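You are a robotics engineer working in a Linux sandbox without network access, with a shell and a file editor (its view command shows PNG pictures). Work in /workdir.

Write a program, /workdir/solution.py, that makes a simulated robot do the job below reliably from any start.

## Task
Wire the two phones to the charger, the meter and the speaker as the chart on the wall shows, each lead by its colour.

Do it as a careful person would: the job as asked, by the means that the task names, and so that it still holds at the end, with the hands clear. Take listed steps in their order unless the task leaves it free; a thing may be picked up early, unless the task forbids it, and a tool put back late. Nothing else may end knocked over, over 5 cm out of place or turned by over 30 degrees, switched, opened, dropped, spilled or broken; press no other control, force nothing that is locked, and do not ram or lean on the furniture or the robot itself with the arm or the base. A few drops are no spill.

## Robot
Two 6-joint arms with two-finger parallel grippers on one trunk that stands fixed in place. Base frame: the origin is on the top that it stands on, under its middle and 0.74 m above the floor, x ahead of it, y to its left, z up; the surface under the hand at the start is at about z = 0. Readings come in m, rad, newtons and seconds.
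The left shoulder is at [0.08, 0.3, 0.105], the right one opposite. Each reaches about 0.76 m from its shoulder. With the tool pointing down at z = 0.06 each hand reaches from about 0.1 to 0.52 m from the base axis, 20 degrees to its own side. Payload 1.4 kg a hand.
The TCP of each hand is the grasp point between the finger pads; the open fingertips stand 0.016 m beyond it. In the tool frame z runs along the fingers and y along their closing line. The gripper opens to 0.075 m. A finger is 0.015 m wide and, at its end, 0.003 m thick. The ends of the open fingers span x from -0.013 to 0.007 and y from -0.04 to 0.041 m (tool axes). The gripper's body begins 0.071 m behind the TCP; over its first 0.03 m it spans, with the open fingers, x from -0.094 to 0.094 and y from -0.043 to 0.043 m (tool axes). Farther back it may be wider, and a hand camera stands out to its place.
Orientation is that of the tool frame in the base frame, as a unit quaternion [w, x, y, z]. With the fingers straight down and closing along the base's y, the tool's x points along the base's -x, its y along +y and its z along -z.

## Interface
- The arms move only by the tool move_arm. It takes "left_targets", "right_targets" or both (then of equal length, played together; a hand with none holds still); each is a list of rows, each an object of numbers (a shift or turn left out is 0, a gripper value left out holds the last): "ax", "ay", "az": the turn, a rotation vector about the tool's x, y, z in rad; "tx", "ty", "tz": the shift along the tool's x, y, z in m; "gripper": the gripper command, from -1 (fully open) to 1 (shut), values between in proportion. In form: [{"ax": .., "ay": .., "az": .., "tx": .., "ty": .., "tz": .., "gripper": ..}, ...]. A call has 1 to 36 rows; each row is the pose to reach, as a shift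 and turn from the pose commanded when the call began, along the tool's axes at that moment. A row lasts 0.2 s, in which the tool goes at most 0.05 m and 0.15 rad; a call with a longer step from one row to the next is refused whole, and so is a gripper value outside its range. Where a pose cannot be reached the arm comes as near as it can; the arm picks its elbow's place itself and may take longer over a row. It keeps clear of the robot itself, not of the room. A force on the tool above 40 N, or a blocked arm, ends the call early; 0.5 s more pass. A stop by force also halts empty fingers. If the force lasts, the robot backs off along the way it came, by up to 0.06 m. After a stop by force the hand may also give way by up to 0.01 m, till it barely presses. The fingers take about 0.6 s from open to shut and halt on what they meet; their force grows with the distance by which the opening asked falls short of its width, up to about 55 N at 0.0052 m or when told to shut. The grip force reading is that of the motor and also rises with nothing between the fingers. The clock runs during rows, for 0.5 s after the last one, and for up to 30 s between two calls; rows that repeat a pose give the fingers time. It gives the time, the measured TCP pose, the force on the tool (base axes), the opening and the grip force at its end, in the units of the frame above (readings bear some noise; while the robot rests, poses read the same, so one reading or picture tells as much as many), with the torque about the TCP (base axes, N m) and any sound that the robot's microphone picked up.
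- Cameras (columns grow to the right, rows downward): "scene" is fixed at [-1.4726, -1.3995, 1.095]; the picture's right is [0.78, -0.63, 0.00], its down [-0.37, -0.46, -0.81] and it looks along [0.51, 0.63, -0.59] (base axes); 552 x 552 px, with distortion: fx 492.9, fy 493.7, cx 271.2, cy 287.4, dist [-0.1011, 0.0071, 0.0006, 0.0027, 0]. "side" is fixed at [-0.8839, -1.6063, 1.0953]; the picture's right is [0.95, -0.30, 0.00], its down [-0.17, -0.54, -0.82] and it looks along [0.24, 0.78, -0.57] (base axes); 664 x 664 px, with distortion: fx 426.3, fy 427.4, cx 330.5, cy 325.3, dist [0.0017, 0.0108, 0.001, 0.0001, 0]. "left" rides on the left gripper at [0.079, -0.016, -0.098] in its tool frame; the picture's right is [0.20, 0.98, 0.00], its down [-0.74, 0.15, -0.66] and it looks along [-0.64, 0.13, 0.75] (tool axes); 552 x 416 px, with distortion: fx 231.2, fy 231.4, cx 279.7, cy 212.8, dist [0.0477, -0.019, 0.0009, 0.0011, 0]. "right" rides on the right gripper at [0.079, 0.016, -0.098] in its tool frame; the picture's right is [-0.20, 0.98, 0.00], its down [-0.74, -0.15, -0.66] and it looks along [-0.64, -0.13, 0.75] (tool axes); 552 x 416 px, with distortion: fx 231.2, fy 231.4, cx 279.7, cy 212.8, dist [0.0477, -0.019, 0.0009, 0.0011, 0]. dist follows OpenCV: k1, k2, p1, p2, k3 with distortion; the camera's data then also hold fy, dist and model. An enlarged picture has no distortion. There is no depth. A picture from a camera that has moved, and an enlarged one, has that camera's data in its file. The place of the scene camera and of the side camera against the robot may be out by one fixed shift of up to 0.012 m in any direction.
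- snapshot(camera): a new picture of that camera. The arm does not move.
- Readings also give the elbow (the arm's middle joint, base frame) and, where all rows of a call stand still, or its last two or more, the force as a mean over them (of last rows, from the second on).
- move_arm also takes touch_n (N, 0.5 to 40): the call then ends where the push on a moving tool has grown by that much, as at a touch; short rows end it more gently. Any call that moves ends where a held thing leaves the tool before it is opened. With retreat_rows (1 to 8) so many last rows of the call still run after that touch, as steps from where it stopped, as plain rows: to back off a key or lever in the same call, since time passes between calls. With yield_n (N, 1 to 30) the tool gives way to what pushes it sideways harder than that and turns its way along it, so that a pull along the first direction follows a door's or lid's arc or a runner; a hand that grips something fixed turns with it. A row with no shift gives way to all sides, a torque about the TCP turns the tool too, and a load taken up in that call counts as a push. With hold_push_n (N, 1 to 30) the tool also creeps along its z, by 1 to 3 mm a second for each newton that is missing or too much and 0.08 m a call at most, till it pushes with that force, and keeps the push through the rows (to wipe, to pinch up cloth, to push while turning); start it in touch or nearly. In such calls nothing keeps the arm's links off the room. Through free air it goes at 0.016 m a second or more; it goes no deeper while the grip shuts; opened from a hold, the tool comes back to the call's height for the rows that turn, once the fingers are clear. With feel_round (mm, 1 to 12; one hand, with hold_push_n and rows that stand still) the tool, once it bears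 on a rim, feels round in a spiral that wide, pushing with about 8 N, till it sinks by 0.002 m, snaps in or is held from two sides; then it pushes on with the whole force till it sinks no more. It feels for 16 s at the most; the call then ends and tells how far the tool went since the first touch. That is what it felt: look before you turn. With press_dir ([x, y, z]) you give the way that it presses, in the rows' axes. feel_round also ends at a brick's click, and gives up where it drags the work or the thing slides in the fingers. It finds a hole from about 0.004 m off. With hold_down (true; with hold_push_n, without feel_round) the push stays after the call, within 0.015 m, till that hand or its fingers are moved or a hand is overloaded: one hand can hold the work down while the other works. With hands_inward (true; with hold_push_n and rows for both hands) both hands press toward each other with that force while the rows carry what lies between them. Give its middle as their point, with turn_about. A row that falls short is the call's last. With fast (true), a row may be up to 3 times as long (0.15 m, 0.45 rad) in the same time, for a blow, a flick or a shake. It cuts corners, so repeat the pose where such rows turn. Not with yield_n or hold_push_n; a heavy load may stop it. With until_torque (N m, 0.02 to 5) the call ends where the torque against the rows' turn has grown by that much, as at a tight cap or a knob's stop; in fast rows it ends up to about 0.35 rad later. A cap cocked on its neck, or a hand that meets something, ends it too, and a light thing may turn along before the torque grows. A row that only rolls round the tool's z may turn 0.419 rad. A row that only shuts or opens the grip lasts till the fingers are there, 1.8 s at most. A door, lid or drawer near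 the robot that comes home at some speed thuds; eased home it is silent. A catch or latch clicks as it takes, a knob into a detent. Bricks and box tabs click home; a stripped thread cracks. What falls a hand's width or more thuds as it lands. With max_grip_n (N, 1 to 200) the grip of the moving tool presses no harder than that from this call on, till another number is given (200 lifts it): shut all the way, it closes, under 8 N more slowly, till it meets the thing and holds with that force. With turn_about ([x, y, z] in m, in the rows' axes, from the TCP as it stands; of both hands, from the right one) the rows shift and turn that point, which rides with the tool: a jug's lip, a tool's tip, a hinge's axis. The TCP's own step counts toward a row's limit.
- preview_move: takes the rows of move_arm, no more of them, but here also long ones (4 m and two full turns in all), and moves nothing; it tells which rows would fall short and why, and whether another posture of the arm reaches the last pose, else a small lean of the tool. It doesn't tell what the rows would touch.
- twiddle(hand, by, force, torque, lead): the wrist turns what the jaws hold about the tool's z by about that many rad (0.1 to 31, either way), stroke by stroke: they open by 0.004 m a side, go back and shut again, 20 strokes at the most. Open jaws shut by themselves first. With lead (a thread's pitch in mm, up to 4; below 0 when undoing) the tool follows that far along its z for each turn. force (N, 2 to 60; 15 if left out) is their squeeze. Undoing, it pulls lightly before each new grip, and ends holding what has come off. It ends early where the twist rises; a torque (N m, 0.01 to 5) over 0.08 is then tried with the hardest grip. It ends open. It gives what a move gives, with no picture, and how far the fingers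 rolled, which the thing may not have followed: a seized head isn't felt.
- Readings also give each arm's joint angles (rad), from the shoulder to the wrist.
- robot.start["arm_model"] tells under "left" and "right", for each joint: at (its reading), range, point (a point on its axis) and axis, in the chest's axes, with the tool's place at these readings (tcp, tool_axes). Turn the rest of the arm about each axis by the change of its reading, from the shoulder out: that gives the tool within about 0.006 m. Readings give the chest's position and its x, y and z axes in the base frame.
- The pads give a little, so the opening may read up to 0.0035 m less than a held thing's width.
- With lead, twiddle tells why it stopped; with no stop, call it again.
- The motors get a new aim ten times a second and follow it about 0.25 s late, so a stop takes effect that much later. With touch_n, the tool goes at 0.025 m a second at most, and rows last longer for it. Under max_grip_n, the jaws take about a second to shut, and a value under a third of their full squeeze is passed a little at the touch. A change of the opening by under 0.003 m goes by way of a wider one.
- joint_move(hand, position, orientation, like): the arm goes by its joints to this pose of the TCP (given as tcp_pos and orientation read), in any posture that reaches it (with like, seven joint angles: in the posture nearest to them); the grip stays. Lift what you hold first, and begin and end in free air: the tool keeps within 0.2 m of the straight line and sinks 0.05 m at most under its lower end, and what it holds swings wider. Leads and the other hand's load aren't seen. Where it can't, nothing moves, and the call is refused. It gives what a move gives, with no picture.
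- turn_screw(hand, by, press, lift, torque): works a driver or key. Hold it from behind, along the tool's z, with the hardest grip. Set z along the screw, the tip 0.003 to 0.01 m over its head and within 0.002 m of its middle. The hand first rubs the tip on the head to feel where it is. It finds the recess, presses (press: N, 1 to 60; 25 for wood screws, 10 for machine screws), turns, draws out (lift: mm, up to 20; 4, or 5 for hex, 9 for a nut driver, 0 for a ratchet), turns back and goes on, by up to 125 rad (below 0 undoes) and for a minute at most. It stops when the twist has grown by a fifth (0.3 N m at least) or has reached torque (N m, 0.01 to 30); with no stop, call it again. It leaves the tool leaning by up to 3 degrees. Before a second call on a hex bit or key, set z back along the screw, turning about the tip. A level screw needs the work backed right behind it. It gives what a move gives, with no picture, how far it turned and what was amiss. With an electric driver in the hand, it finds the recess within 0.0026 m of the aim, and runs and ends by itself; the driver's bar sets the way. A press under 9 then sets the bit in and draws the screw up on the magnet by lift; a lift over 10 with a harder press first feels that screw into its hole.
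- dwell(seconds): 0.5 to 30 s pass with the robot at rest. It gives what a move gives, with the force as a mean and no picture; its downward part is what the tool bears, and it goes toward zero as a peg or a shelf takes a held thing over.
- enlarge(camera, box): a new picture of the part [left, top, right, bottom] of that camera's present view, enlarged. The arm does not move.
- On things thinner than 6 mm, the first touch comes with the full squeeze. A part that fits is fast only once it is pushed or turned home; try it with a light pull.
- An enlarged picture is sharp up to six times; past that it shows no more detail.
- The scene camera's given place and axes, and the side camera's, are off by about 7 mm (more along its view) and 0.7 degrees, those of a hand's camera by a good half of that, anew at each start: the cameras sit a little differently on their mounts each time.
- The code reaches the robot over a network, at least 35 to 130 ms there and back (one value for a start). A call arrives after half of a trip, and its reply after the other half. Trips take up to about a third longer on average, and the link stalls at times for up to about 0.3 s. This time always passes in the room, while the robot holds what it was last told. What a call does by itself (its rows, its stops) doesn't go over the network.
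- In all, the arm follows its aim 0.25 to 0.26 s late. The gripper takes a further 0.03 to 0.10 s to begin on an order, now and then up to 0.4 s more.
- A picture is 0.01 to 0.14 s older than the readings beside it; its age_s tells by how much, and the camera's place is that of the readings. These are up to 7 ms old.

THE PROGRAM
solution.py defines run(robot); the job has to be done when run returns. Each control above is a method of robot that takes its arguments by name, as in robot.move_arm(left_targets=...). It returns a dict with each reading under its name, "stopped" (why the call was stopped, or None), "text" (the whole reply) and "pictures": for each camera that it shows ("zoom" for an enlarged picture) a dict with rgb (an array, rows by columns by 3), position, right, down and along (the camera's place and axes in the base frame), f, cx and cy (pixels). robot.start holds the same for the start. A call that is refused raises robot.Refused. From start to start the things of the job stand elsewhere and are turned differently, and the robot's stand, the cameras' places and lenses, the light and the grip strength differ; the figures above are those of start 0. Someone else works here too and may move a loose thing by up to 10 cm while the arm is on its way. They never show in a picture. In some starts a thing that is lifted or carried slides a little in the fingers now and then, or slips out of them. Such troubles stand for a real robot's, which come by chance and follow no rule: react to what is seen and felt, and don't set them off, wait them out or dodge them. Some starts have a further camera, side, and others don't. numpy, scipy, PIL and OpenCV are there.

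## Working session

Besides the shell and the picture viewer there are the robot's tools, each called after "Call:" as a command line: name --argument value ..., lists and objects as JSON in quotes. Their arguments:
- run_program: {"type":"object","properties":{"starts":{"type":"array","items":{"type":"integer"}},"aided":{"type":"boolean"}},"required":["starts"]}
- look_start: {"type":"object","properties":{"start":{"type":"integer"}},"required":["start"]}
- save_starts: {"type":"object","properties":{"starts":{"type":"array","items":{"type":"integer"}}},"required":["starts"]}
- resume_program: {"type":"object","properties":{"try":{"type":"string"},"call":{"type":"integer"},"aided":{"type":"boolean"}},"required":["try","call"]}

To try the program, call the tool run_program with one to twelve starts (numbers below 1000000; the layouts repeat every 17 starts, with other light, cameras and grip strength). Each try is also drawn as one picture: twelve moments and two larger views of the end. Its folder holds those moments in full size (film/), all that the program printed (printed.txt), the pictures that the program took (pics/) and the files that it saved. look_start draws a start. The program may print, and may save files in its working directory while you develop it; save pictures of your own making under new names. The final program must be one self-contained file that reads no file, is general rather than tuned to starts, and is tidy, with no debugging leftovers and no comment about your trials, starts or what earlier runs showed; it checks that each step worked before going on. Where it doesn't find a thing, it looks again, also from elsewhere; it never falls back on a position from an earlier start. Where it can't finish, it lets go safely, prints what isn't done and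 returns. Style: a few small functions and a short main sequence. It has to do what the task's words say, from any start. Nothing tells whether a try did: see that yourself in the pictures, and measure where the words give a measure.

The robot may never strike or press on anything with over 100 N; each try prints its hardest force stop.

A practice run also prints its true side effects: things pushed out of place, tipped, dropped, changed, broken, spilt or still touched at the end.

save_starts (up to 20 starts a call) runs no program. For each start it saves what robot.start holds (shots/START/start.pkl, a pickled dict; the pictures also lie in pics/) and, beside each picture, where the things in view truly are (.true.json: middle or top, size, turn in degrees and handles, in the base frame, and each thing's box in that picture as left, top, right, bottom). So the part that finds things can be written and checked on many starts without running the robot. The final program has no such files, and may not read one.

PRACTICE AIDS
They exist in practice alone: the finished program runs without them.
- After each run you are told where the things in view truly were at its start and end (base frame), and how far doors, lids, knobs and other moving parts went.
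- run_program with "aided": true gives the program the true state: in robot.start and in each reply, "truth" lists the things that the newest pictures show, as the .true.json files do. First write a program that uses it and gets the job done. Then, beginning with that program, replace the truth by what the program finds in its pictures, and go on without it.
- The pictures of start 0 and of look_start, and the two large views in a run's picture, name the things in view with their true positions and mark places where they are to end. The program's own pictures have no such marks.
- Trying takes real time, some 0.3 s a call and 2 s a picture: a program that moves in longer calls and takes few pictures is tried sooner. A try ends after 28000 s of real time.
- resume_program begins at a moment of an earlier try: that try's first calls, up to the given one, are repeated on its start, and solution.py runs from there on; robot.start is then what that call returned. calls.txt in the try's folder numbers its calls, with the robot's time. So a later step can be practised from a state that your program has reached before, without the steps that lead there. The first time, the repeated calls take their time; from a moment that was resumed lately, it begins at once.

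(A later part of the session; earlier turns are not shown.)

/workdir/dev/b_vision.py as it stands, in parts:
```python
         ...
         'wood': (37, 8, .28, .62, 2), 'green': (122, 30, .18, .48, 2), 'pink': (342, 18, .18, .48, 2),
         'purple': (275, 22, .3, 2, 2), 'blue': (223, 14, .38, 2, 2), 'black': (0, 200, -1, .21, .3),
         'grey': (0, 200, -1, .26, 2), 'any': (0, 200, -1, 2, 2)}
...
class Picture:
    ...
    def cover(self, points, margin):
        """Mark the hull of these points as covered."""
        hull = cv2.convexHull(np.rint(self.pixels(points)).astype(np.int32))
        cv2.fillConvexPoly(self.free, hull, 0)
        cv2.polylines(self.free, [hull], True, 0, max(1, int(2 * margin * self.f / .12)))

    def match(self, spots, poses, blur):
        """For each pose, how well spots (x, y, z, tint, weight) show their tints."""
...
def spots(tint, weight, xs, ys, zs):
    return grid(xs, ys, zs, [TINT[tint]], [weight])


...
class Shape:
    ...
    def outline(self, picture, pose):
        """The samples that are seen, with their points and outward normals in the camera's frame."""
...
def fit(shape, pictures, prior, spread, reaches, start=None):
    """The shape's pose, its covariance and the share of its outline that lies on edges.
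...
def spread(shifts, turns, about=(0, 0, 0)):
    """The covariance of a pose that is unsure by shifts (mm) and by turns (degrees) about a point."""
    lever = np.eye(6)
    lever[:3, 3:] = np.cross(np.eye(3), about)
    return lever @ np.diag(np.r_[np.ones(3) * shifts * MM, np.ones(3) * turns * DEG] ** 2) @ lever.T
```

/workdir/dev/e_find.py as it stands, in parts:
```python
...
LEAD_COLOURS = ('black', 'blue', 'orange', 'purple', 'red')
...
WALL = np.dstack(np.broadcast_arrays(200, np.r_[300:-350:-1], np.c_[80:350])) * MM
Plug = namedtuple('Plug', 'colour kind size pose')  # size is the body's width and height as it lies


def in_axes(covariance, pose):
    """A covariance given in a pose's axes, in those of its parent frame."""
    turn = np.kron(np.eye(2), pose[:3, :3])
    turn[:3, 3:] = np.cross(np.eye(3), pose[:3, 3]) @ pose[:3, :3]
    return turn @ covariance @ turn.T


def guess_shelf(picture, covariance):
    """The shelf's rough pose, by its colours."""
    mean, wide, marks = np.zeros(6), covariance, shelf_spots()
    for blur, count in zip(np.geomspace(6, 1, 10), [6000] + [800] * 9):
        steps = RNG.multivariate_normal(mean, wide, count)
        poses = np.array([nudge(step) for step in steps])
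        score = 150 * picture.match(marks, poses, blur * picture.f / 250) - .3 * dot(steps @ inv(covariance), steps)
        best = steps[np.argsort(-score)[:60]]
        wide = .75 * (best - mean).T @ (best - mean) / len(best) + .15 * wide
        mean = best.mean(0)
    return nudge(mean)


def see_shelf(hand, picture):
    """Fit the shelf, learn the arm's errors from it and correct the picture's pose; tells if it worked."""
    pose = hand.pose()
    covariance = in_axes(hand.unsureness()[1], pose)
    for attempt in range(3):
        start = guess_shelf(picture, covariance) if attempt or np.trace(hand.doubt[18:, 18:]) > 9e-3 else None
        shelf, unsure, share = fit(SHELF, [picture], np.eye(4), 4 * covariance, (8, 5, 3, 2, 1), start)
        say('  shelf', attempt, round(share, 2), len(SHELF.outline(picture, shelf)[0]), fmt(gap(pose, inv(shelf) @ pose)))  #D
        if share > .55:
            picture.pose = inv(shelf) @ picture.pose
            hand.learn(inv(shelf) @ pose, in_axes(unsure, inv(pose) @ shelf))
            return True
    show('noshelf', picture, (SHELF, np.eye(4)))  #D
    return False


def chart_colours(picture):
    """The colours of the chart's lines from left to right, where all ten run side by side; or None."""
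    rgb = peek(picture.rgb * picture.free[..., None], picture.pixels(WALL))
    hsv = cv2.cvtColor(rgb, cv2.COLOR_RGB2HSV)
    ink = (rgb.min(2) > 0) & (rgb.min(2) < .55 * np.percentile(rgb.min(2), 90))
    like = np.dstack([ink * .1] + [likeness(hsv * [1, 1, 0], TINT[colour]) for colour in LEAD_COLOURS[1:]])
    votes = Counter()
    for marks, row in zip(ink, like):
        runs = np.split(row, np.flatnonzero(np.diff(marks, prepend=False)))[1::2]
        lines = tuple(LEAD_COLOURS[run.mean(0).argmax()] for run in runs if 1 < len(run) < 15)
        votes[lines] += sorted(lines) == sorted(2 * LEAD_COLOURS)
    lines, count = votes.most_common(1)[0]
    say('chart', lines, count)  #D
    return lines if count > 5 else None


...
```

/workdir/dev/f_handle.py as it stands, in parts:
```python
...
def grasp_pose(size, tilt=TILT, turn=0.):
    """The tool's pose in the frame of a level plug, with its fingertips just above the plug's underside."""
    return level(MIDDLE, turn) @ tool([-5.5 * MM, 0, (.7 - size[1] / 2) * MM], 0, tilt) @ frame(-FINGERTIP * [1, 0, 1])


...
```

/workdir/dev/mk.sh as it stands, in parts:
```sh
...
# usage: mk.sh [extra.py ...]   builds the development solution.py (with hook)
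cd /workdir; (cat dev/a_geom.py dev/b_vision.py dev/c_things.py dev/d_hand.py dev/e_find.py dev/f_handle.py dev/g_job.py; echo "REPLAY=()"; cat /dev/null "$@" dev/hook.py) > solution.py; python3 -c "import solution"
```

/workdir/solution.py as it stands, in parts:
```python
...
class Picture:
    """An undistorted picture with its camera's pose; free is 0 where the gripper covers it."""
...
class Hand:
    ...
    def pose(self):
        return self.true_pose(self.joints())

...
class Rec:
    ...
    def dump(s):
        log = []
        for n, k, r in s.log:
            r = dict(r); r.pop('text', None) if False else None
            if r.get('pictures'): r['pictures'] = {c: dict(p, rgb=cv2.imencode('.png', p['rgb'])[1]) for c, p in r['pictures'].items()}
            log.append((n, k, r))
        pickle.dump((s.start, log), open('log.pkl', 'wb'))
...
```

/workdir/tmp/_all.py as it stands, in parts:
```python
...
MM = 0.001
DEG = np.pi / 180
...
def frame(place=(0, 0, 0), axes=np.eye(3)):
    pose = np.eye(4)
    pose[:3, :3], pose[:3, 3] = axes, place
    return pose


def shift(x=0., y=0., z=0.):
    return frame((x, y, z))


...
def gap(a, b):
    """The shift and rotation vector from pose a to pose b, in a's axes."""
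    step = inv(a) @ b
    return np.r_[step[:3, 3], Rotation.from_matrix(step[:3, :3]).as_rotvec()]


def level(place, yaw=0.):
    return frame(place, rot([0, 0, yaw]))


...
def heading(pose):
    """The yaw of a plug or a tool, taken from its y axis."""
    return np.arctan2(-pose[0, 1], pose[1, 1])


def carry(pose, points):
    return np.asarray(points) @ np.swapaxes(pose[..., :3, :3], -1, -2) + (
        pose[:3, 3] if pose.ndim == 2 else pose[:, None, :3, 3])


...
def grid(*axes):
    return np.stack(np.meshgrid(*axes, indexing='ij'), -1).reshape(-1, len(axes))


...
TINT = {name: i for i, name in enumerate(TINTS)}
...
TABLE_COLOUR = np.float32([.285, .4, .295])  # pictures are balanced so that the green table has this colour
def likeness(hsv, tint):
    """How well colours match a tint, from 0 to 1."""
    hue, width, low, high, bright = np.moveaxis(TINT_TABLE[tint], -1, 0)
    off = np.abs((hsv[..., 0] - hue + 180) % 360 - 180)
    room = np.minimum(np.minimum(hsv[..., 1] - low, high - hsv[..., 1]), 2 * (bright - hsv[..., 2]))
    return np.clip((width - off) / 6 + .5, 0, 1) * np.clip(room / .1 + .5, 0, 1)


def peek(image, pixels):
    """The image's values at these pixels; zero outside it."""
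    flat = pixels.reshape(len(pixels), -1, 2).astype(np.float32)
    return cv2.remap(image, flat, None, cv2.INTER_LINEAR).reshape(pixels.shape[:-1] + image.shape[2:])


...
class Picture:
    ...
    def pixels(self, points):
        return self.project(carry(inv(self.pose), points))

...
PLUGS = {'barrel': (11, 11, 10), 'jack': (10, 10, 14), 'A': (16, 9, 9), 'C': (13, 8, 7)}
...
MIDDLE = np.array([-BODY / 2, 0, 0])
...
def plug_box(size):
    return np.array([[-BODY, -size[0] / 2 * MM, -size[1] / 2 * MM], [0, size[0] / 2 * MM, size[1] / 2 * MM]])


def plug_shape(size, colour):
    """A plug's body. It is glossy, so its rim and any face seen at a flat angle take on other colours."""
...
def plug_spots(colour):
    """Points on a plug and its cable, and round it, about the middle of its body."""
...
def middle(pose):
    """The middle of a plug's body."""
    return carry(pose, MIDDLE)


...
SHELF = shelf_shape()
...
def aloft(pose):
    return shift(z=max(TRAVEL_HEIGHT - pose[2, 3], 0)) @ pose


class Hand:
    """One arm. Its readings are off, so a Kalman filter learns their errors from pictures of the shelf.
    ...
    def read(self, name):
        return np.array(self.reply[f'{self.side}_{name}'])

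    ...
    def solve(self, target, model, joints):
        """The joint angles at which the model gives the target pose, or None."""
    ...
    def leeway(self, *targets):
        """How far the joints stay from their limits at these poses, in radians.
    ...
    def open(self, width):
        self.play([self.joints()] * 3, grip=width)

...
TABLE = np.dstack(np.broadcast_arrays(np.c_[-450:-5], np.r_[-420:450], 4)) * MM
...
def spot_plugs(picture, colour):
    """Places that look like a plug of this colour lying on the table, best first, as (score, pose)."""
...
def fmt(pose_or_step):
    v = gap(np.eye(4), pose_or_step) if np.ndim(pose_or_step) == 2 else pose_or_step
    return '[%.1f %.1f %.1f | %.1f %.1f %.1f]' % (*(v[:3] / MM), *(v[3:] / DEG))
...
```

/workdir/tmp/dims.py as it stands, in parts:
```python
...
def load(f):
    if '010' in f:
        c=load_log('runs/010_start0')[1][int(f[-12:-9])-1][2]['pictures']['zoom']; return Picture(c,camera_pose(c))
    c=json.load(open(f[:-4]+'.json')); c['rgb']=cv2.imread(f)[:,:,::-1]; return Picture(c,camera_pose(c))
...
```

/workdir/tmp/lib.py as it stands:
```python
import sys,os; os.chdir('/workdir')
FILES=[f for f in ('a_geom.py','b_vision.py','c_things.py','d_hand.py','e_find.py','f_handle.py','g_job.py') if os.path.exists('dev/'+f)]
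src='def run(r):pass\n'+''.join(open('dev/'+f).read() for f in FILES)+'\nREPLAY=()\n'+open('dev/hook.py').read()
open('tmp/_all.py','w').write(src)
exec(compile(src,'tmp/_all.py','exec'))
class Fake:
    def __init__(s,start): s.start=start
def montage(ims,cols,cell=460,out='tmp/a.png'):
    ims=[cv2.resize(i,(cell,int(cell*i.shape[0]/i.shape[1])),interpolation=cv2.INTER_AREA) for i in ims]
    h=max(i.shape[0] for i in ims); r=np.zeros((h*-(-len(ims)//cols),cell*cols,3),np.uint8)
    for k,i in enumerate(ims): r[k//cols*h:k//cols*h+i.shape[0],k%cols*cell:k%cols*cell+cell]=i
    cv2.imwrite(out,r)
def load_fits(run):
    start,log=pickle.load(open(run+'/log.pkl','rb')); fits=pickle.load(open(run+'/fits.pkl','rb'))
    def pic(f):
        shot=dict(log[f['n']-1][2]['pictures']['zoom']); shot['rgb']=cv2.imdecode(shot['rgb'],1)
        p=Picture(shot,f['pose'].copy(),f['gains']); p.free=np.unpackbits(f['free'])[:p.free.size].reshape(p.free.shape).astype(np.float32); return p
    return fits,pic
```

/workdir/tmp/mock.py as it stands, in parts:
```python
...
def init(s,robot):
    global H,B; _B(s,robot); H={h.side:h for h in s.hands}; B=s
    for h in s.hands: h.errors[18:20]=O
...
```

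View /workdir/tmp/a.png

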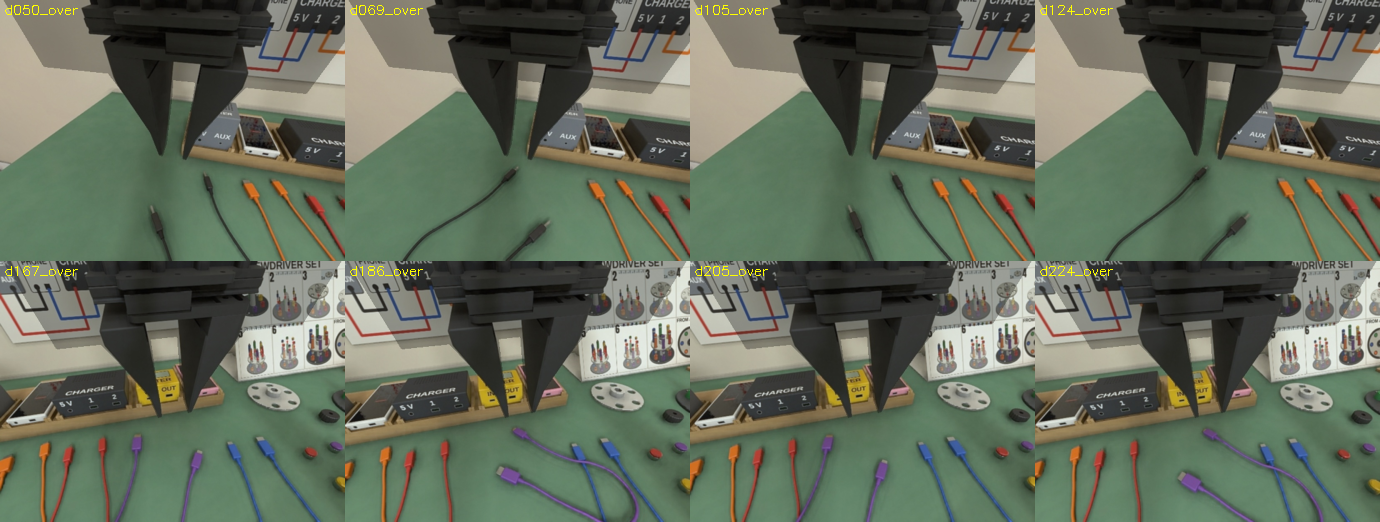

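```bash
cd /workdir && cat > tmp/hi.py <<'E'
exec(open('/workdir/tmp/lib.py').read())
start=pickle.load(open('shots/0/start.pkl','rb'))
h=Hand(Fake(start),'right')
g=grasp_pose((16,9))
for x0 in (.464,.414):
  h.errors[18:]=[x0,0,0]
  for y in np.arange(-.3,.33,.05):
    p=shift(0,y,.045)@g
    j=h.solve(p,h.true_pose,h.zero)
    print(x0,round(y,2),'%.2f %.2f %.2f'%(h.leeway(p),h.leeway(aloft(p)),h.leeway(shift(-.05,y,.022)@g)), None if j is None else j.round(2))
E
python3 tmp/hi.py; grep -h -E "aim|SEATED|MOVE" runs/014_start4/printed.txt | cut -c1-110 | sed -n 1,60p
```

```text
0.464 -0.3 0.87 0.98 0.63 [0.   0.03 2.18 0.23 1.57 0.  ]
0.464 -0.25 0.89 1.00 0.65 [0.16 0.05 2.17 0.24 1.67 0.12]
0.464 -0.2 0.94 1.00 0.71 [0.31 0.09 2.11 0.26 1.77 0.24]
0.464 -0.15 1.00 1.00 0.80 [0.45 0.16 2.02 0.31 1.86 0.36]
0.464 -0.1 1.00 1.00 0.93 [0.58 0.26 1.9  0.37 1.93 0.46]
0.464 -0.05 1.00 0.95 1.00 [0.68 0.37 1.75 0.45 1.99 0.56]
0.464 -0.0 0.99 0.85 1.00 [0.77 0.5  1.55 0.55 2.04 0.64]
0.464 0.05 0.86 0.72 0.96 [0.85 0.65 1.3  0.68 2.07 0.72]
0.464 0.1 0.68 0.51 0.80 [0.92 0.85 0.96 0.86 2.11 0.78]
0.464 0.15 -1.00 -1.00 0.58 None
0.464 0.2 -1.00 -1.00 -1.00 None
0.464 0.25 -1.00 -1.00 -1.00 None
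0.464 0.3 -1.00 -1.00 -1.00 None
0.414 -0.3 0.69 0.81 0.47 [ 0.   -0.17  2.36  0.25  1.57  0.  ]
0.414 -0.25 0.71 0.83 0.49 [ 0.19 -0.15  2.34  0.25  1.69  0.15]
0.414 -0.2 0.77 0.88 0.55 [ 0.37 -0.09  2.29  0.28  1.81  0.29]
0.414 -0.15 0.86 0.97 0.65 [0.53 0.   2.2  0.31 1.9  0.42]
0.414 -0.1 0.99 1.00 0.79 [0.66 0.12 2.07 0.37 1.98 0.54]
0.414 -0.05 1.00 0.94 0.96 [0.77 0.24 1.91 0.45 2.04 0.64]
0.414 -0.0 0.99 0.85 0.98 [0.86 0.38 1.72 0.54 2.08 0.73]
0.414 0.05 0.87 0.74 0.94 [0.94 0.54 1.48 0.66 2.11 0.81]
0.414 0.1 0.72 0.58 0.80 [1.   0.72 1.18 0.81 2.14 0.87]
0.414 0.15 0.48 -1.00 0.61 [1.05 0.98 0.71 1.06 2.16 0.93]
0.414 0.2 -1.00 -1.00 -1.00 None
0.414 0.25 -1.00 -1.00 -1.00 None
0.414 0.3 -1.00 -1.00 -1.00 None
[44] MOVE blue charger 1 (16, 9) [-154.0 -211.4 3.2 | -0.2 1.4 -4.0] False right 40 0 59.2
[63] MOVE purple pink phone USB (13, 8) [-70.3 -171.4 3.7 | -0.9 0.9 6.2] True right 40 0 78.0
[76]  aim [-1.0 -0.1 0.2 | 0.2 0.3 0.1]
[91]  aim [0.6 -0.5 0.1 | 0.1 1.3 -0.1]
[106]  aim [-0.0 1.3 1.0 | -0.2 -0.3 -0.0]
[108]  aim [-0.8 -0.7 -0.8 | 0.5 -0.6 -0.0]
[110]  aim [-0.1 -0.7 -0.4 | -0.4 1.0 -0.0]
[121] SEATED pink phone USB
[126] MOVE purple meter OUT (16, 9) [-76.1 -116.1 4.6 | -1.0 1.2 11.9] True right 40 0 141.7
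[139]  aim [-1.6 0.5 -1.3 | -0.1 0.2 -0.1]
[141]  aim [0.5 1.2 -0.6 | -0.1 0.3 -0.2]
[143]  aim [-0.0 -1.2 0.7 | 0.1 -0.2 0.2]
[145]  aim [1.4 1.7 0.7 | 0.0 0.2 0.2]
[147]  aim [0.0 -1.0 0.1 | 0.1 -0.0 -0.1]
[158] SEATED meter OUT
[166] MOVE blue white phone USB (13, 8) [-151.5 -158.1 4.3 | -0.4 2.3 -1.9] False right 40 0 184.5
[186] MOVE orange meter IN (13, 8) [-63.9 65.8 4.2 | -0.5 0.3 15.8] True left 40 0 207.4
[199]  aim [-0.1 -0.1 1.4 | -0.4 -0.2 -0.3]
[201]  aim [0.1 -0.5 0.3 | -0.0 -0.1 0.3]
[216]  aim [0.4 -0.9 2.6 | -0.3 -0.4 0.1]
[218]  aim [0.4 -0.8 -0.3 | 0.2 0.1 -0.0]
[220]  aim [-0.3 -0.2 0.8 | -0.0 -0.1 -0.1]
[222]  aim [-0.4 0.5 0.1 | -0.3 0.3 -0.1]
[239]  aim [-0.8 0.5 -0.5 | 0.2 -0.2 -0.1]
[262] MOVE orange charger 2 (16, 9) [-85.6 79.9 3.6 | -3.0 -0.8 50.3] True right 40 0 291.2
[272] MOVE orange charger 2 (16, 9) [-86.0 79.8 4.0 | -2.5 0.3 50.0] True left 40 0 305.6
[285]  aim [-0.2 -0.6 1.7 | 0.2 1.7 0.2]
[287]  aim [0.6 -0.2 0.5 | -0.1 -0.2 -0.0]
[298] SEATED charger 2
[304] MOVE orange meter IN (13, 8) [-70.7 -166.0 3.5 | 0.7 0.0 -26.7] True right 40 0 345.2
[317]  aim [-0.1 1.5 -0.9 | -0.2 0.1 0.1]
[319]  aim [-1.1 -0.6 0.6 | 0.1 -0.2 -0.1]
[330] SEATED meter IN
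[337] MOVE black white phone jack (10, 10) [-164.8 144.6 5.1 | -0.7 -0.1 9.0] True left 40 0 382.7
[350]  aim [-1.2 -0.5 0.0 | 0.1 0.4 0.1]
[361] SEATED white phone jack
[366] MOVE black speaker AUX (10, 10) [-167.4 217.4 4.5 | 1.4 3.4 71.6] True left 40 0 413.8
[379]  aim [-2.6 -0.4 0.2 | 0.0 0.5 0.1]
[390] SEATED speaker AUX
[398] MOVE red speaker 5 V (11, 11) [-112.5 -8.4 5.4 | -1.5 1.5 -0.0] False left 40 0 450.5
[415] MOVE red charger 5 V (11, 11) [-114.5 -53.3 4.2 | -0.3 -0.3 -59.2] True left 40 0 471.7
[428]  aim [-1.4 0.7 0.4 | 0.4 -0.2 0.2]
[430]  aim [-1.0 1.4 -0.4 | -0.0 0.0 0.1]
[432]  aim [1.1 -0.9 0.6 | 0.1 0.1 -0.4]
[434]  aim [0.7 -0.7 -0.1 | -0.1 -0.2 0.3]
[445] SEATED charger 5 V
[450] MOVE red speaker 5 V (11, 11) [-85.7 198.5 4.8 | -0.1 0.4 31.8] True left 40 0 512.9
[463]  aim [-1.3 1.1 -1.8 | 0.2 0.6 0.5]
[465]  aim [-0.1 1.2 -0.2 | 0.2 -0.1 0.0]
[467]  aim [-0.2 -0.1 0.5 | -0.0 -0.1 -0.1]
[478] SEATED speaker 5 V
[487] MOVE blue white phone USB (13, 8) [-195.8 -191.9 2.5 | -0.7 2.0 -3.7] False left 40 0 548.5
[509] MOVE blue charger 1 (16, 9) [-189.9 -261.5 1.3 | -2.7 0.0 -70.3] False right 22 0 586.8
[525] MOVE blue white phone USB (13, 8) [-125.5 -40.0 3.1 | 0.3 0.0 -15.7] True left 40 0 594.0
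[539]  aim [0.5 -1.1 0.1 | 0.5 0.2 0.2]
[541]  aim [-1.2 0.7 -1.0 | 0.1 0.1 -0.3]
[543]  aim [0.7 0.3 0.8 | -0.1 -0.0 -0.0]
[545]  aim [-0.3 -0.1 0.2 | -0.0 0.1 -0.0]
[560]  aim [-1.8 0.3 0.0 | 0.1 0.3 -0.2]
[575]  aim [-0.3 -0.5 -0.1 | 0.4 0.3 -0.2]
```

```bash
cd /workdir && cat tmp/harvest.py; cat tmp/mock.py; du -sh runs; df -h /workdir | tail -1
```

```text
# replays a run offline with its own solution.py and stores every call of fit
import sys,os,pickle,io,contextlib,time
run=os.path.abspath(sys.argv[1]); os.makedirs('/tmp/hv',exist_ok=True); os.chdir('/tmp/hv')
G={'__name__':'x'}; exec(compile(open(run+'/solution.py').read(),'s','exec'),G)
np=G['np']; G['REPLAY']=(run,10**9); G['show']=lambda *a:None
out=[]; fit=G['fit']; ps=G['plug_shape']; Pic=G['Picture']; init=Pic.__init__
def init2(s,shot,pose,gains): init(s,shot,pose,gains); s.n=len(G['REC'].log); s.gains=gains
Pic.__init__=init2
def ps2(size,colour,*a,**k):
    s=ps(size,colour,*a,**k); s.tag=(size,colour); return s
G['plug_shape']=ps2
def fit2(shape,pics,prior,spread,reaches,start=None):
    r=fit(shape,pics,prior,spread,reaches,start); p=pics[0] if isinstance(pics,list) else pics; f=sys._getframe(1)
    out.append(dict(who=f.f_code.co_name,up=f.f_back.f_back.f_code.co_name,tag=getattr(shape,'tag',None),n=p.n,pose=p.pose.copy(),gains=p.gains,free=np.packbits(p.free>.5),prior=prior,spread=spread,reaches=reaches,start=start,result=r))
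    return r
G['fit']=fit2
t=time.time()
try:
    with contextlib.redirect_stdout(io.StringIO()): G['run'](None)
except SystemExit: pass
pickle.dump(out,open(run+'/fits.pkl','wb')); print(run,len(out),len(G['REC'].log),time.time()-t)
exec(open('/workdir/tmp/lib.py').read())
import json,glob
VERB=len(sys.argv)>1
def layout(s):
    things={}
    for f in glob.glob(f'shots/{s}/pics/*.true.json'):
        for t in json.load(open(f))['things']: things[(t['name'],tuple(t['centre']))]=t
    ref={'test speaker':(.035,.175),'charge meter':(.03,-.166),'pink phone':(.067,-.263),'bench charger':(.045,-.04)}
    o=[np.array(t['centre'][:2])-ref[t['name']] for t in things.values() if t['name'] in ref][0]
    P={}
    for c in LEAD_COLOURS:
        L=[t for t in things.values() if t['name']==c+' lead']
        if L:
            k=np.array(L[0]['corners'])[:,:2]-o; k=k[np.argsort(k[:,0])]; d=unit(k[2:].mean(0)-k[:2].mean(0)); m=k[2:].mean(0)+.022*d
            n=np.array([-d[1],d[0]]); P[c]=[level([*(m+sg*.027*n),.005],np.arctan2(d[1],d[0]))@frame(-MIDDLE) for sg in (1,-1)]
        else:
            y={'blue':-.265,'orange':.08}[c]; P[c]=[level([-.12,y+sg*.027,.005]) for sg in (1,-1)]
    return o,P
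COL=dict(zip(SOCKETS,('red','black','black','blue','red','blue','orange','orange','purple','purple')))
class Mock:
    Refused=KeyError
    def __init__(s,start): s.start=start; s.r=dict(start); s.t=0; s.calls=0; s.pics=0; s.lim=9
    def move_arm(s,max_grip_n=None,**k):
        (key,rows),=k.items(); side=key.split('_')[0]; h=H[side]; assert 1<=len(rows)<=36
        base=h.reading(); last=np.eye(4); q=h.joints()
        for r in rows:
            p=nudge(np.array([r[k] for k in ROW_KEYS])); g=gap(last,p); assert norm(g[:3])<.05 and norm(g[3:])<.15,g; last=p
            q=h.solve(base@p,lambda j:h.forward(j)[0],q); s.lim=min(s.lim,*(q-h.limits[:,0]),*(h.limits[:,1]-q))
            if 'gripper' in r: s.r[side+'_width']=(1-r['gripper'])/2*.075 or W['size'][0]*MM-.0005
        p=base@last; s.r=dict(s.r); s.r[side+'_tcp_pos']=p[:3,3]; s.r[side+'_orientation']=np.roll(Rotation.from_matrix(p[:3,:3]).as_quat(),1)
        s.r[side+'_joint angles']=np.insert(q,2,0); s.t+=.2*len(rows)+.7; s.r['clock']=round(s.t); s.r['stopped']=None; s.calls+=1
        return s.r
class Pic:
    def __init__(s,pose): s.pose=pose; s.free=np.zeros((4,4),np.float32); s.hsv=np.zeros((4,4,3),np.float32)
    def cover(s,*a): pass
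    def pixels(s,p): return p[...,:2]*0
    def match(s,*a): return [1]
def look(s,*a): R.pics+=1; return Pic(s.pose()@s.eye)
Hand.look=look; Hand.hide_fingers=lambda s,p,*a:p; Hand.calibrate_eye=lambda s:None
see_shelf=lambda h,p:True; show=lambda *a:None; chart_colours=lambda p:tuple(COL.values())
LOG=[]
def say(*a):
    if a[0] in('MOVE','PUT','ORDER'): LOG.append(a)
    if VERB and a[0] in('MOVE','PUT','ORDER','SEATED'): print(*a)
def spot_plugs(p,c): return [(1,W[n]) for n in SOCKETS if COL[n]==c and n not in B.seated]
def examine(p,c,kinds,near):
    n=min((n for n in SOCKETS if COL[n]==c),key=lambda n:norm(middle(W[n])-near)); k=SOCKETS[n][1]; return Plug(c,k,PLUGS[k][:2],W[n])
def fit(shape,pics,prior,*a): return prior,None,1.
_push=push
def push(bench,tip,seat,pose):
    def loc(*a):
        bench.hand.heard='snap' if np.random.rand()<.3 else ''; p=bench.hand.look(); p.pose=shift(.004)@p.pose; return p,True
    bench.locate=loc; ok=_push(bench,tip,seat,pose); del bench.locate; return ok
_mp=move_plug
def move_plug(bench,lead,socket,plug,*a):
    W['size']=plug.size
    bench.clutter[:]=0
    for n in SOCKETS:
        if n not in bench.seated:
            a_,b_=[tuple(((carry(W[n],[x,0,0])[:2]-TABLE[0,0,:2])/MM).astype(int)[::-1].tolist()) for x in (.01,-.17)]
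            cv2.line(bench.clutter,a_,b_,1,4); cv2.line(bench.clutter,a_,tuple(((carry(W[n],[-.03,0,0])[:2]-TABLE[0,0,:2])/MM).astype(int)[::-1].tolist()),1,12)
    _mp(bench,lead,socket,plug,*a); W[socket]=level(bench.places[socket])@frame(-MIDDLE)
_B=Bench.__init__
def init(s,robot):
    global H,B; _B(s,robot); H={h.side:h for h in s.hands}; B=s
    for h in s.hands: h.errors[18:20]=O
Bench.__init__=init
for s in map(int,sys.argv[1:] or range(17)):
    O,P=layout(s); W={}
    for c in P:
        for n,p in zip([n for n in SOCKETS if COL[n]==c],P[c]): W[n]=p
    R=Mock(pickle.load(open(f'shots/{s}/start.pkl','rb'))); LOG.clear(); t=time.time(); _main(R)
    print(s,'t',round(R.t),'calls',R.calls,'pics',R.pics,'lim %.2f'%R.lim,'cpu %.0f'%(time.time()-t),' '.join((a[1][:3]+('' if a[5] else '>')+a[6][0]) if a[0]=='MOVE' else '(%d,%d,%d)'%(a[1][0],a[1][1],a[2]) if a[0]=='PUT' else '' for a in LOG))
2.8G	runs
/dev/vda        252G  4.3G   77G   6% /
```

```bash
cd /workdir && cat > tmp/harv2.py <<'E'
# replays a run offline with its own solution.py and stores the pictures given to show() (overs, examine, plug, shut ...)
import sys,os,pickle,io,contextlib,time
run=os.path.abspath(sys.argv[1]); d='/tmp/hv_'+os.path.basename(run); os.makedirs(d,exist_ok=True); os.chdir(d)
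G={'__name__':'x'}; exec(compile(open(run+'/solution.py').read(),'s','exec'),G)
np=G['np']; G['REPLAY']=(run,10**9); out=[]
Pic=G['Picture']; init=Pic.__init__
def init2(s,shot,pose,gains): init(s,shot,pose,gains); s.n=len(G['REC'].log); s.gains=gains
Pic.__init__=init2
def show(name,p,*items):
    L=sys._getframe(1).f_locals
    out.append(dict(name=name,n=p.n,pose=p.pose.copy(),gains=p.gains,free=np.packbits(p.free>.5),poses=[i[1] for i in items],
        args={k:(tuple(L[k]) if k=='plug' else L[k]) for k in ('colour','kinds','near','plug') if k in L}))
G['show']=show; t=time.time()
try:
    with contextlib.redirect_stdout(io.StringIO()): G['run'](None)
except SystemExit: pass
pickle.dump(out,open(run+'/shown.pkl','wb')); print(os.path.basename(run),len(out),len(G['REC'].log),round(time.time()-t))
E
cat >> tmp/lib.py <<'E'
def load_shown(run,*names):
    start,log=pickle.load(open('runs/'+run+'/log.pkl','rb')); out=[]
    for f in pickle.load(open('runs/'+run+'/shown.pkl','rb')):
        if f['name'] in names:
            shot=dict(log[f['n']-1][2]['pictures']['zoom']); shot['rgb']=cv2.imdecode(shot['rgb'],1)
            p=Picture(shot,f['pose'].copy(),f['gains']); p.free=np.unpackbits(f['free'])[:p.free.size].reshape(p.free.shape).astype(np.float32); p.n=f['n']; p.info=f; p.run=run; out.append(p)
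    return out
E
ls -d runs/018_* runs/017_* runs/016_* runs/014_* | OMP_NUM_THREADS=1 timeout 570 xargs -P2 -n1 python3 tmp/harv2.py 2>&1 | tr '\n' ';'
```

```text
014_start10 239 1476 112;014_start0 527 1675 197;014_start2 207 1429 111;016_start17 7 44 5;016_start18 7 44 6;016_start20 7 44 7;016_start21 7 44 7;014_start4 128 676 56;016_start24 7 43 8;016_start25 7 44 9;016_start26 7 44 10;016_start27 7 44 7;016_start29 6 42 6;016_start31 7 44 7;016_start32 8 46 7;016_start33 7 44 6;017_start17 13 64 6;017_start24 22 110 10;017_start25 22 108 10;017_start33 22 113 8;018_start13 10 61 8;018_start5 10 61 10;018_start6 36 124 15;018_start9 67 226 29;
```

```bash
cd /workdir && cat > tmp/blk.py <<'E'
exec(open('/workdir/tmp/lib.py').read())
ims=[]
for run,ns,pt in (('018_start9',(69,72,87,50),(-.069,.25)),('018_start13',(31,),(-.063,.21)),('018_start5',(31,50),(-.07,.18))):
  for p in load_shown(run,'over'):
    if p.n in ns:
        u=p.pixels(np.array([*pt,.005])).astype(int); sl=np.s_[max(u[1]-50,0):u[1]+50,max(u[0]-50,0):u[0]+50]
        a=(np.clip(p.rgb[sl],0,1)**.6*255).astype(np.uint8)[...,::-1]
        b=np.dstack([likeness(p.hsv[sl],TINT['black'])*255]*3).astype(np.uint8); c=np.dstack([np.clip(p.hsv[sl][...,1]*600,0,255)]*3).astype(np.uint8)
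        ims.append(np.vstack([cv2.resize(x,(190,190),interpolation=cv2.INTER_NEAREST) for x in (a,b,c)])); print(run,p.n,p.rgb.shape,[(round(float(s),2),fmt(q)) for s,q in spot_plugs(p,'black')])
cv2.imwrite('tmp/a.png',np.hstack(ims))
E
python3 tmp/blk.py
```

```text
018_start9 50 (417, 552, 3) [(0.72, '[-55.2 170.3 4.0 | 0.0 0.0 10.0]'), (0.65, '[-144.0 248.4 4.0 | 0.0 0.0 40.0]')]
018_start9 69 (417, 552, 3) [(0.93, '[-146.0 183.6 4.0 | 0.0 0.0 -40.0]')]
018_start9 72 (417, 552, 3) [(0.92, '[-144.0 181.6 4.0 | 0.0 0.0 -40.0]')]
018_start9 87 (417, 552, 3) [(0.71, '[-142.0 179.6 4.0 | 0.0 0.0 -40.0]'), (0.55, '[-49.8 245.6 4.0 | 0.0 0.0 -20.0]')]
018_start13 31 (417, 552, 3) [(0.74, '[-78.7 157.5 4.0 | 0.0 0.0 -30.0]'), (0.53, '[-79.3 220.5 4.0 | 0.0 0.0 150.0]')]
018_start5 31 (417, 552, 3) [(0.88, '[-84.7 125.5 4.0 | 0.0 0.0 -30.0]'), (0.79, '[-57.8 177.6 4.0 | 0.0 0.0 -20.0]')]
018_start5 50 (417, 552, 3) [(0.88, '[-124.7 252.5 4.0 | 0.0 0.0 30.0]'), (0.69, '[-51.2 172.3 4.0 | 0.0 0.0 10.0]')]
```

View /workdir/tmp/a.png

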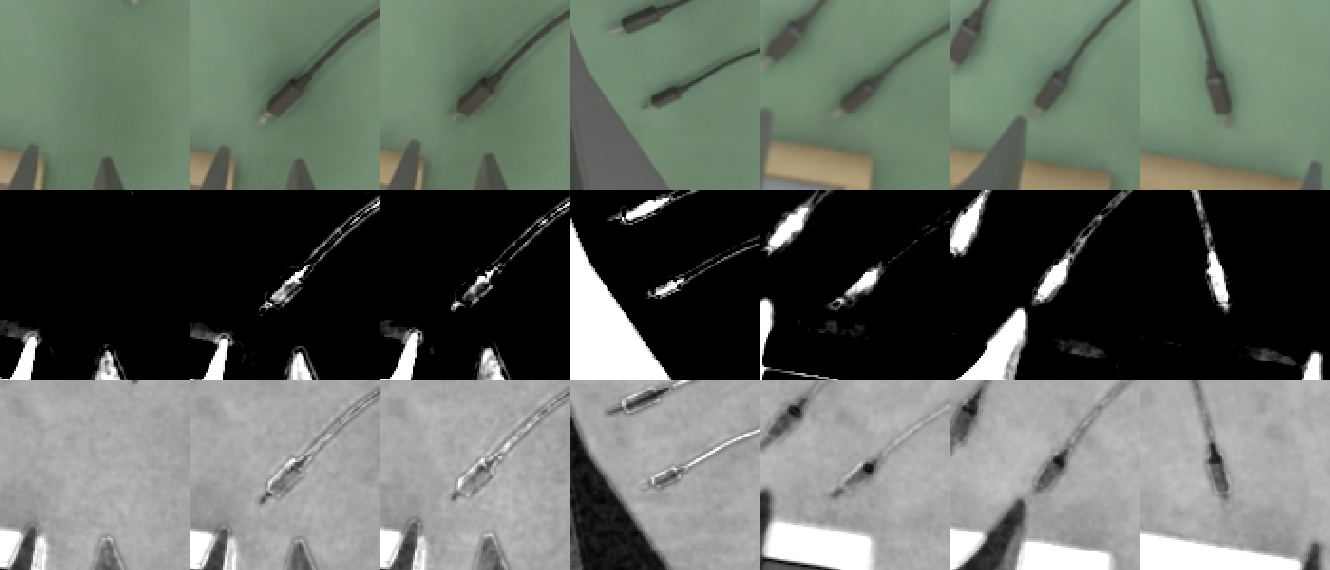

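```bash
cd /workdir && cat > tmp/blk.py <<'E'
exec(open('/workdir/tmp/lib.py').read())
ims=[]
def tv(p):
    u=p.pixels(TABLE); free=peek(p.free,u)>.99; rgb=np.where(free[...,None],peek(p.rgb,u),TABLE_COLOUR); hsv=cv2.cvtColor(rgb,cv2.COLOR_RGB2HSV)
    bg=cv2.medianBlur(np.uint8(np.clip(hsv[...,2],0,1)*255),31)/255+.004
    return rgb,hsv,hsv[...,2]/bg
for run,n in (('018_start9',69),('018_start13',31),('016_start32',None),('016_start29',None),('016_start24',None),('016_start20',None),('016_start27',None),('016_start31',None)):
    P=load_shown(run,'over'); p=[q for q in P if q.n==n][0] if n else P[0]
    rgb,hsv,r=tv(p); sl=np.s_[444:200:-1,720:480:-1]
    like=np.clip((.68-r)/.12+.5,0,1)*np.clip((.42-hsv[...,1])/.1+.5,0,1)
    ims.append(np.hstack([(np.clip(rgb[sl],0,1)**.7*255).astype(np.uint8)[...,::-1],np.dstack([np.clip(r[sl]*200,0,255)]*3).astype(np.uint8),np.dstack([like[sl]*255]*3).astype(np.uint8)]))
montage(ims,2,700)
E
python3 tmp/blk.py
```

```text
(no output)
```

View /workdir/tmp/a.png

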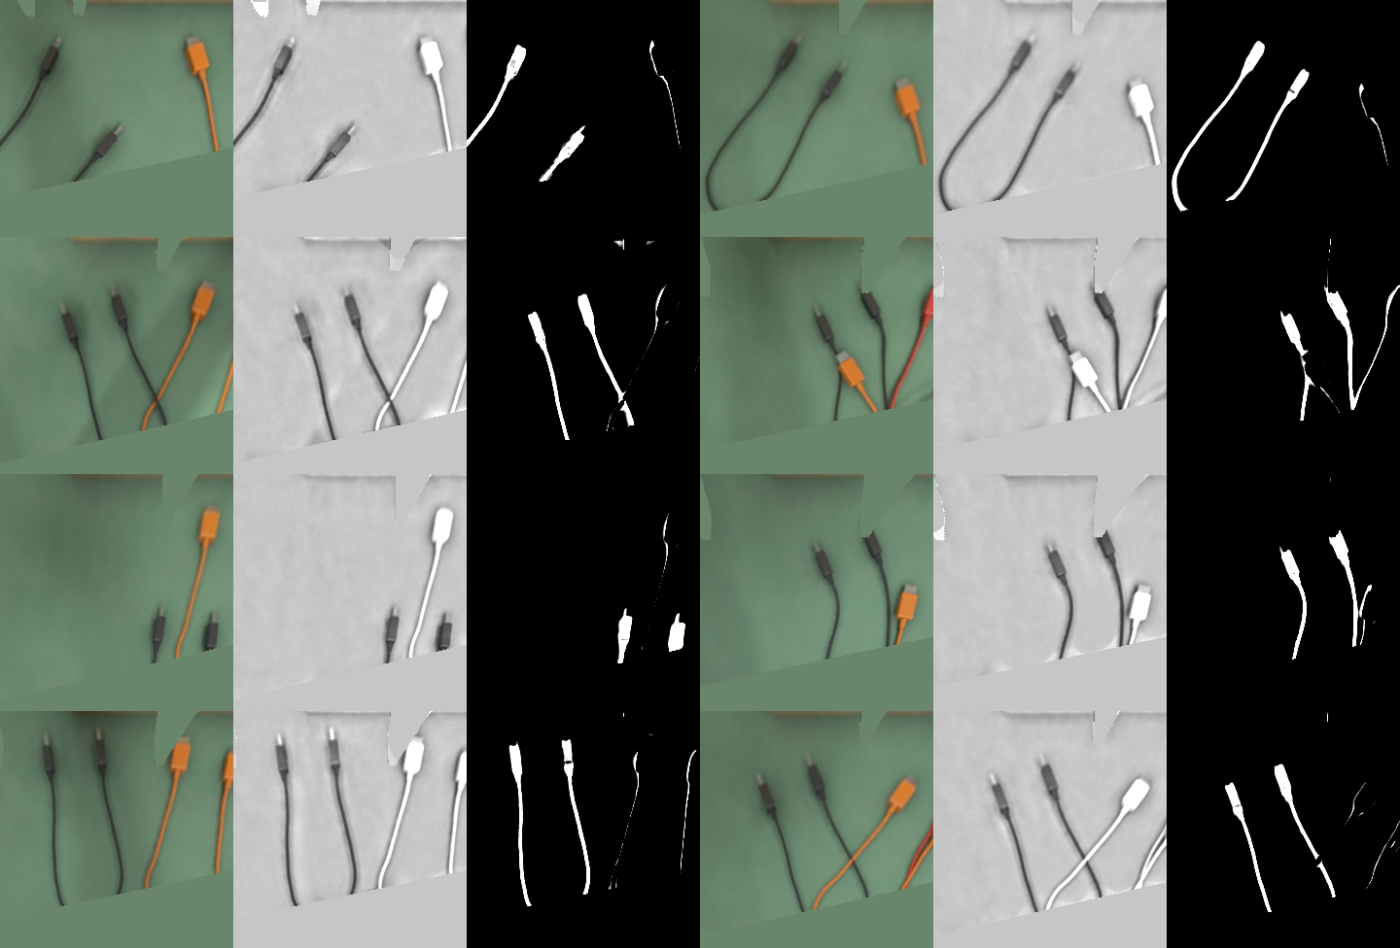

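```bash
cd /workdir && cp -r dev dev_old3
python3 - <<'E'
import re
def sub(p,a,b,cnt=1):
    s=open(p).read(); assert a in s,(p,a); open(p,'w').write(s.replace(a,b) if cnt==0 else s.replace(a,b,cnt))
def between(p,a,b,new):
    s=open(p).read(); i=s.index(a); j=s.index(b,i) if b else len(s); open(p,'w').write(s[:i]+new+s[j:])
sub('dev/b_vision.py',"'black': (0, 200, -1, .21, .3)","'black': (0, 200, -1, .4, .25)")
sub('dev/e_find.py',"Plug = namedtuple('Plug', 'colour kind size pose')  # size is the body's width and height as it lies\n",
'''Plug = namedtuple('Plug', 'colour kind size pose')  # size is the body's width and height as it lies
CABLE = (4, 4)  # a stretch of cable is gripped like a plug of this size


class TopView(Picture):
    """A picture redrawn as a map of the table, as if under even light."""

    def __init__(self, picture):
        pixels = picture.pixels(TABLE)
        self.free = np.float32(peek(picture.free, pixels) > .99)
        rgb = np.where(self.free[..., None], peek(picture.rgb, pixels), TABLE_COLOUR)
        self.hsv = cv2.cvtColor(rgb, cv2.COLOR_RGB2HSV)
        light = cv2.medianBlur(np.uint8(np.clip(self.hsv[..., 2] * 255, 1, 255)), 31)
        self.hsv[..., 2] *= TABLE_COLOUR[1] * 255 / light

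    def pixels(self, points):
        return (points - TABLE[0, 0])[..., 1::-1] / MM

    def shows(self, tint):
        return likeness(self.hsv, TINT[tint]) * self.free

    def search(self, marks, seeds, least):
        """The level poses at these seeds where the marks match best, each well away from the better ones."""
        turns = np.array([level((0, 0, 0), yaw) for yaw in np.arange(-180, 180, 10) * DEG])
        poses, found = np.tile(turns, (len(seeds), 1, 1)), []
        poses[:, :3, 3] = np.repeat(seeds, len(turns), 0)
        scores = self.match(marks, poses, .5) if len(seeds) else np.zeros(1)
        while scores.max() > least and len(found) < 4:
            best = poses[scores.argmax()]
            found.append(best @ frame(-MIDDLE))
            say('  spot', round(float(scores.max()), 2), fmt(found[-1]))  #D
            near = np.abs(carry(inv(best), poses[:, :3, 3]))
            scores[(near[:, 0] < 24 * MM) & (near[:, 1] < 10 * MM)] = 0
        return found
''')
sub('dev/e_find.py',"        if share > .55:\n","        if share > .55 and len(SHELF.outline(picture, shelf)[0]) > 40:\n")
sub('dev/e_find.py',"    ink = (rgb.min(2) > 0) & (rgb.min(2) < .55 * np.percentile(rgb.min(2), 90))\n",
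"    paper = cv2.morphologyEx(rgb.min(2), cv2.MORPH_CLOSE, np.ones((1, 17)))\n    ink = (rgb.min(2) > 0) & (rgb.min(2) < .6 * paper)\n")
between('dev/e_find.py','def spot_plugs(',None,'''def spot_plugs(view, colour):
    """The poses of what looks like a plug of this colour lying on the table, best first."""
    like = view.shows(colour)
    thick = cv2.blur(like, (7, 7)) * (cv2.blur(like, (35, 35)) < .6)
    return view.search(plug_spots(colour), TABLE[::2, ::2][thick[::2, ::2] > max(.6, np.sort(thick, None)[-2400])], .5)


def spot_cable(view, colour, pose):
    """Stretches of cable a little behind a plug that have bare table on both sides."""
    along = np.linspace(-12, 12, 7)
    marks = np.vstack([spots(colour, 2, along, [0], [0]), spots('green', 1, along, (-10, -6.5, 6.5, 10), [0])])
    seeds = TABLE[view.shows(colour) > .5]
    behind = carry(inv(pose), seeds)
    seeds = seeds[(behind[:, 0] < -55 * MM) & (norm(behind, axis=1) < .12) & (np.abs(behind[:, 1]) < -.4 * behind[:, 0])]
    found = view.search(marks * [MM, MM, MM, 1, 1], seeds, .75)
    return [Plug(colour, 'cable', CABLE, shift(z=-2 * MM) @ (
        part if part[:3, 0] @ pose[:3, 0] > 0 else part @ level(2 * MIDDLE, np.pi))) for part in found]


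def examine(picture, colour, kinds, near):
    """The plug that lies near a point, of whichever of these kinds, flat or on its edge; or None."""
    guesses = [pose for pose in spot_plugs(TopView(picture), colour) if norm(middle(pose) - near) < 25 * MM]
    sizes = {size: kind for kind in kinds for size in (PLUGS[kind][:2], PLUGS[kind][1::-1])}
    best, least = None, .7
    for guess, size in product(guesses[:1], sizes):
        prior = level([*guess[:2, 3], size[1] / 2 * MM], heading(guess))
        pose, _, share = fit(plug_shape(size, colour), [picture], prior, spread((4, 4, 2), (6, 6, 10), MIDDLE),
                             (5, 3, 2, 1))
        say('  examine', colour, size, fmt(pose), round(share, 2))  #D
        if share > least:
            best, least = Plug(colour, sizes[size], size, pose), share
    show('examine', picture, *([(plug_shape(best.size, colour), best.pose)] if best else []))  #D
    return best


def crowded(picture, plug):
    """Whether anything lies beside the plug, where the fingers would catch it."""
    half = plug.size[0] / 2
    picture.cover(carry(plug.pose, grid(*plug_box(plug.size).T)), 0)
    beside = grid(np.arange(-27, -5, .5), np.r_[-half - 7:-half - 1:.5, half + 1.5:half + 7.5:.5], [0]) * MM
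    pixels = picture.pixels(carry(plug.pose, beside) * [1, 1, 0] + [0, 0, 2 * MM]).reshape(44, -1, 2)
    other = (1 - likeness(peek(picture.hsv, pixels), TINT['green'])) * peek(picture.free, pixels)
    say('  crowded', round(float(cv2.blur(other, (4, 6)).max()), 2))  #D
    return cv2.blur(other, (4, 6)).max() > .7
''')
E
cat > tmp/sp.py <<'E'
exec(open('/workdir/tmp/lib.py').read())
import glob
show=lambda *a:None; OUT=[]
say=lambda *a:OUT.append(a)
for r in sorted(glob.glob('runs/01[46]_*')):
    for p in load_shown(r[5:],'chart'):
        OUT.clear(); c=chart_colours(p); print(r[5:],OUT[0][2],c==('red','black','black','blue','red','blue','orange','orange','purple','purple'),end='; ')
print()
for r in sorted(glob.glob('runs/016_*')):
    P=load_shown(r[5:],'over'); s=''
    for c in LEAD_COLOURS:
        F=[]
        for p in P:
            OUT.clear(); q=spot_plugs(TopView(p),c); F+=[(o[1],x) for o,x in zip(OUT,q)]
        G=[]
        for sc,x in sorted(F,key=lambda f:-f[0]):
            for g in G:
                if norm(middle(g[0][1])-middle(x))<.012 and abs(gap(g[0][1],x)[5])<1: g.append((sc,x)); break
            else: G.append([(sc,x)])
        s+=' | '+c[:3]+' '+' '.join('%d:%s'%(len(g),'%.0f-%.0f'%(g[-1][0]*100,g[0][0]*100)) for g in G)
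    print(r[9:],s)
E
python3 tmp/sp.py
```

```text
014_start0 28 True; 014_start10 28 True; 014_start2 27 True; 014_start4 29 True; 016_start17 28 True; 016_start18 29 True; 016_start20 27 True; 016_start21 29 True; 016_start24 28 True; 016_start25 26 True; 016_start26 29 True; 016_start27 28 True; 016_start29 28 True; 016_start31 28 True; 016_start32 29 True; 016_start32 28 True; 016_start33 27 True; 
start17  | bla 3:89-98 4:82-98 1:59-59 1:57-57 2:51-52 1:51-51 1:51-51 | blu 4:99-100 5:51-100 2:58-59 | ora 4:95-100 4:100-100 2:55-64 1:53-53 | pur 4:67-100 4:57-100 | red 6:95-100 6:60-100 5:50-60 1:58-58 2:52-56
start18  | bla 3:90-95 4:50-95 1:55-55 1:50-50 | blu 3:98-100 3:55-100 3:53-58 1:56-56 1:53-53 | ora 3:94-100 5:93-100 1:82-82 4:50-60 1:59-59 1:58-58 1:57-57 1:57-57 | pur 3:100-100 4:99-100 1:75-75 1:61-61 1:57-57 | red 6:78-100 3:99-100 1:57-57 3:52-56
start20  | bla 3:92-98 2:80-93 1:63-63 3:55-60 2:58-58 1:56-56 1:51-51 | blu 4:71-100 2:100-100 1:53-53 | ora 4:60-100 4:82-100 2:57-59 1:55-55 1:53-53 | pur 2:100-100 3:99-100 1:79-79 | red 6:91-100 6:92-100 1:57-57 2:53-57
start21  | bla 4:83-96 4:82-94 1:54-54 1:53-53 1:53-53 | blu 4:81-100 3:100-100 1:60-60 2:52-56 | ora 5:78-100 4:51-100 1:62-62 2:56-56 | pur 4:96-100 4:55-100 1:84-84 1:60-60 1:54-54 | red 6:96-100 3:99-100 1:53-53
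start24  | bla 6:77-98 5:76-96 1:64-64 1:58-58 1:51-51 | blu 4:100-100 2:99-100 2:64-68 3:51-68 | ora 5:98-100 6:91-100 1:61-61 5:52-60 | pur 4:100-100 4:98-100 1:53-53 | red 6:63-100 3:65-95 1:54-54
start25  | bla 3:82-96 4:75-96 4:56-61 3:53-58 1:51-51 | blu 4:84-100 3:57-100 1:84-84 2:58-72 2:63-69 | ora 5:89-100 3:71-100 2:53-55 | pur 4:51-100 4:73-99 2:59-76 1:58-58 | red 6:95-100 5:77-99 3:55-61 2:53-55
start26  | bla 3:84-96 4:76-94 2:53-58 2:52-56 | blu 3:98-100 2:100-100 1:59-59 1:58-58 | ora 5:83-100 3:100-100 1:68-68 3:59-63 3:55-62 1:60-60 1:56-56 | pur 3:99-100 4:93-100 1:52-52 | red 6:71-100 6:91-100 6:50-64 2:53-55
start27  | bla 3:80-93 3:56-91 1:77-77 1:75-75 1:67-67 1:60-60 1:59-59 1:57-57 1:57-57 1:54-54 1:50-50 | blu 4:99-100 2:100-100 1:50-50 | ora 4:99-100 3:66-95 3:55-71 2:52-52 | pur 2:100-100 2:69-100 1:73-73 1:50-50 | red 6:75-100 5:93-100
start29  | bla 2:91-98 2:94-96 3:54-74 1:66-66 2:64-64 1:52-52 | blu 2:99-100 3:51-100 | ora 3:100-100 3:90-99 1:69-69 1:64-64 1:59-59 | pur 4:83-100 4:97-99 1:59-59 | red 3:96-99 5:84-99 1:52-52
start31  | bla 3:87-98 4:72-87 1:60-60 1:56-56 | blu 4:99-100 2:100-100 1:56-56 | ora 4:71-100 4:99-100 4:51-61 1:57-57 1:53-53 | pur 3:99-100 2:100-100 1:55-55 | red 6:97-100 6:60-99 2:51-59 3:54-55
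start32  | bla 3:87-98 4:83-91 1:56-56 2:51-53 1:52-52 | blu 4:100-100 3:94-100 2:60-63 1:57-57 | ora 4:65-100 4:100-100 3:55-62 3:57-59 1:50-50 | pur 3:100-100 3:100-100 1:64-64 1:55-55 1:54-54 | red 6:99-100 3:99-100 2:59-59 1:50-50
start33  | bla 3:73-99 3:77-99 1:60-60 2:55-59 2:57-57 1:55-55 1:55-55 1:54-54 1:51-51 | blu 2:100-100 3:51-99 1:55-55 | ora 3:93-100 4:99-100 2:56-56 | pur 2:75-100 2:93-100 1:53-53 | red 3:99-100 4:97-99 1:58-58
```

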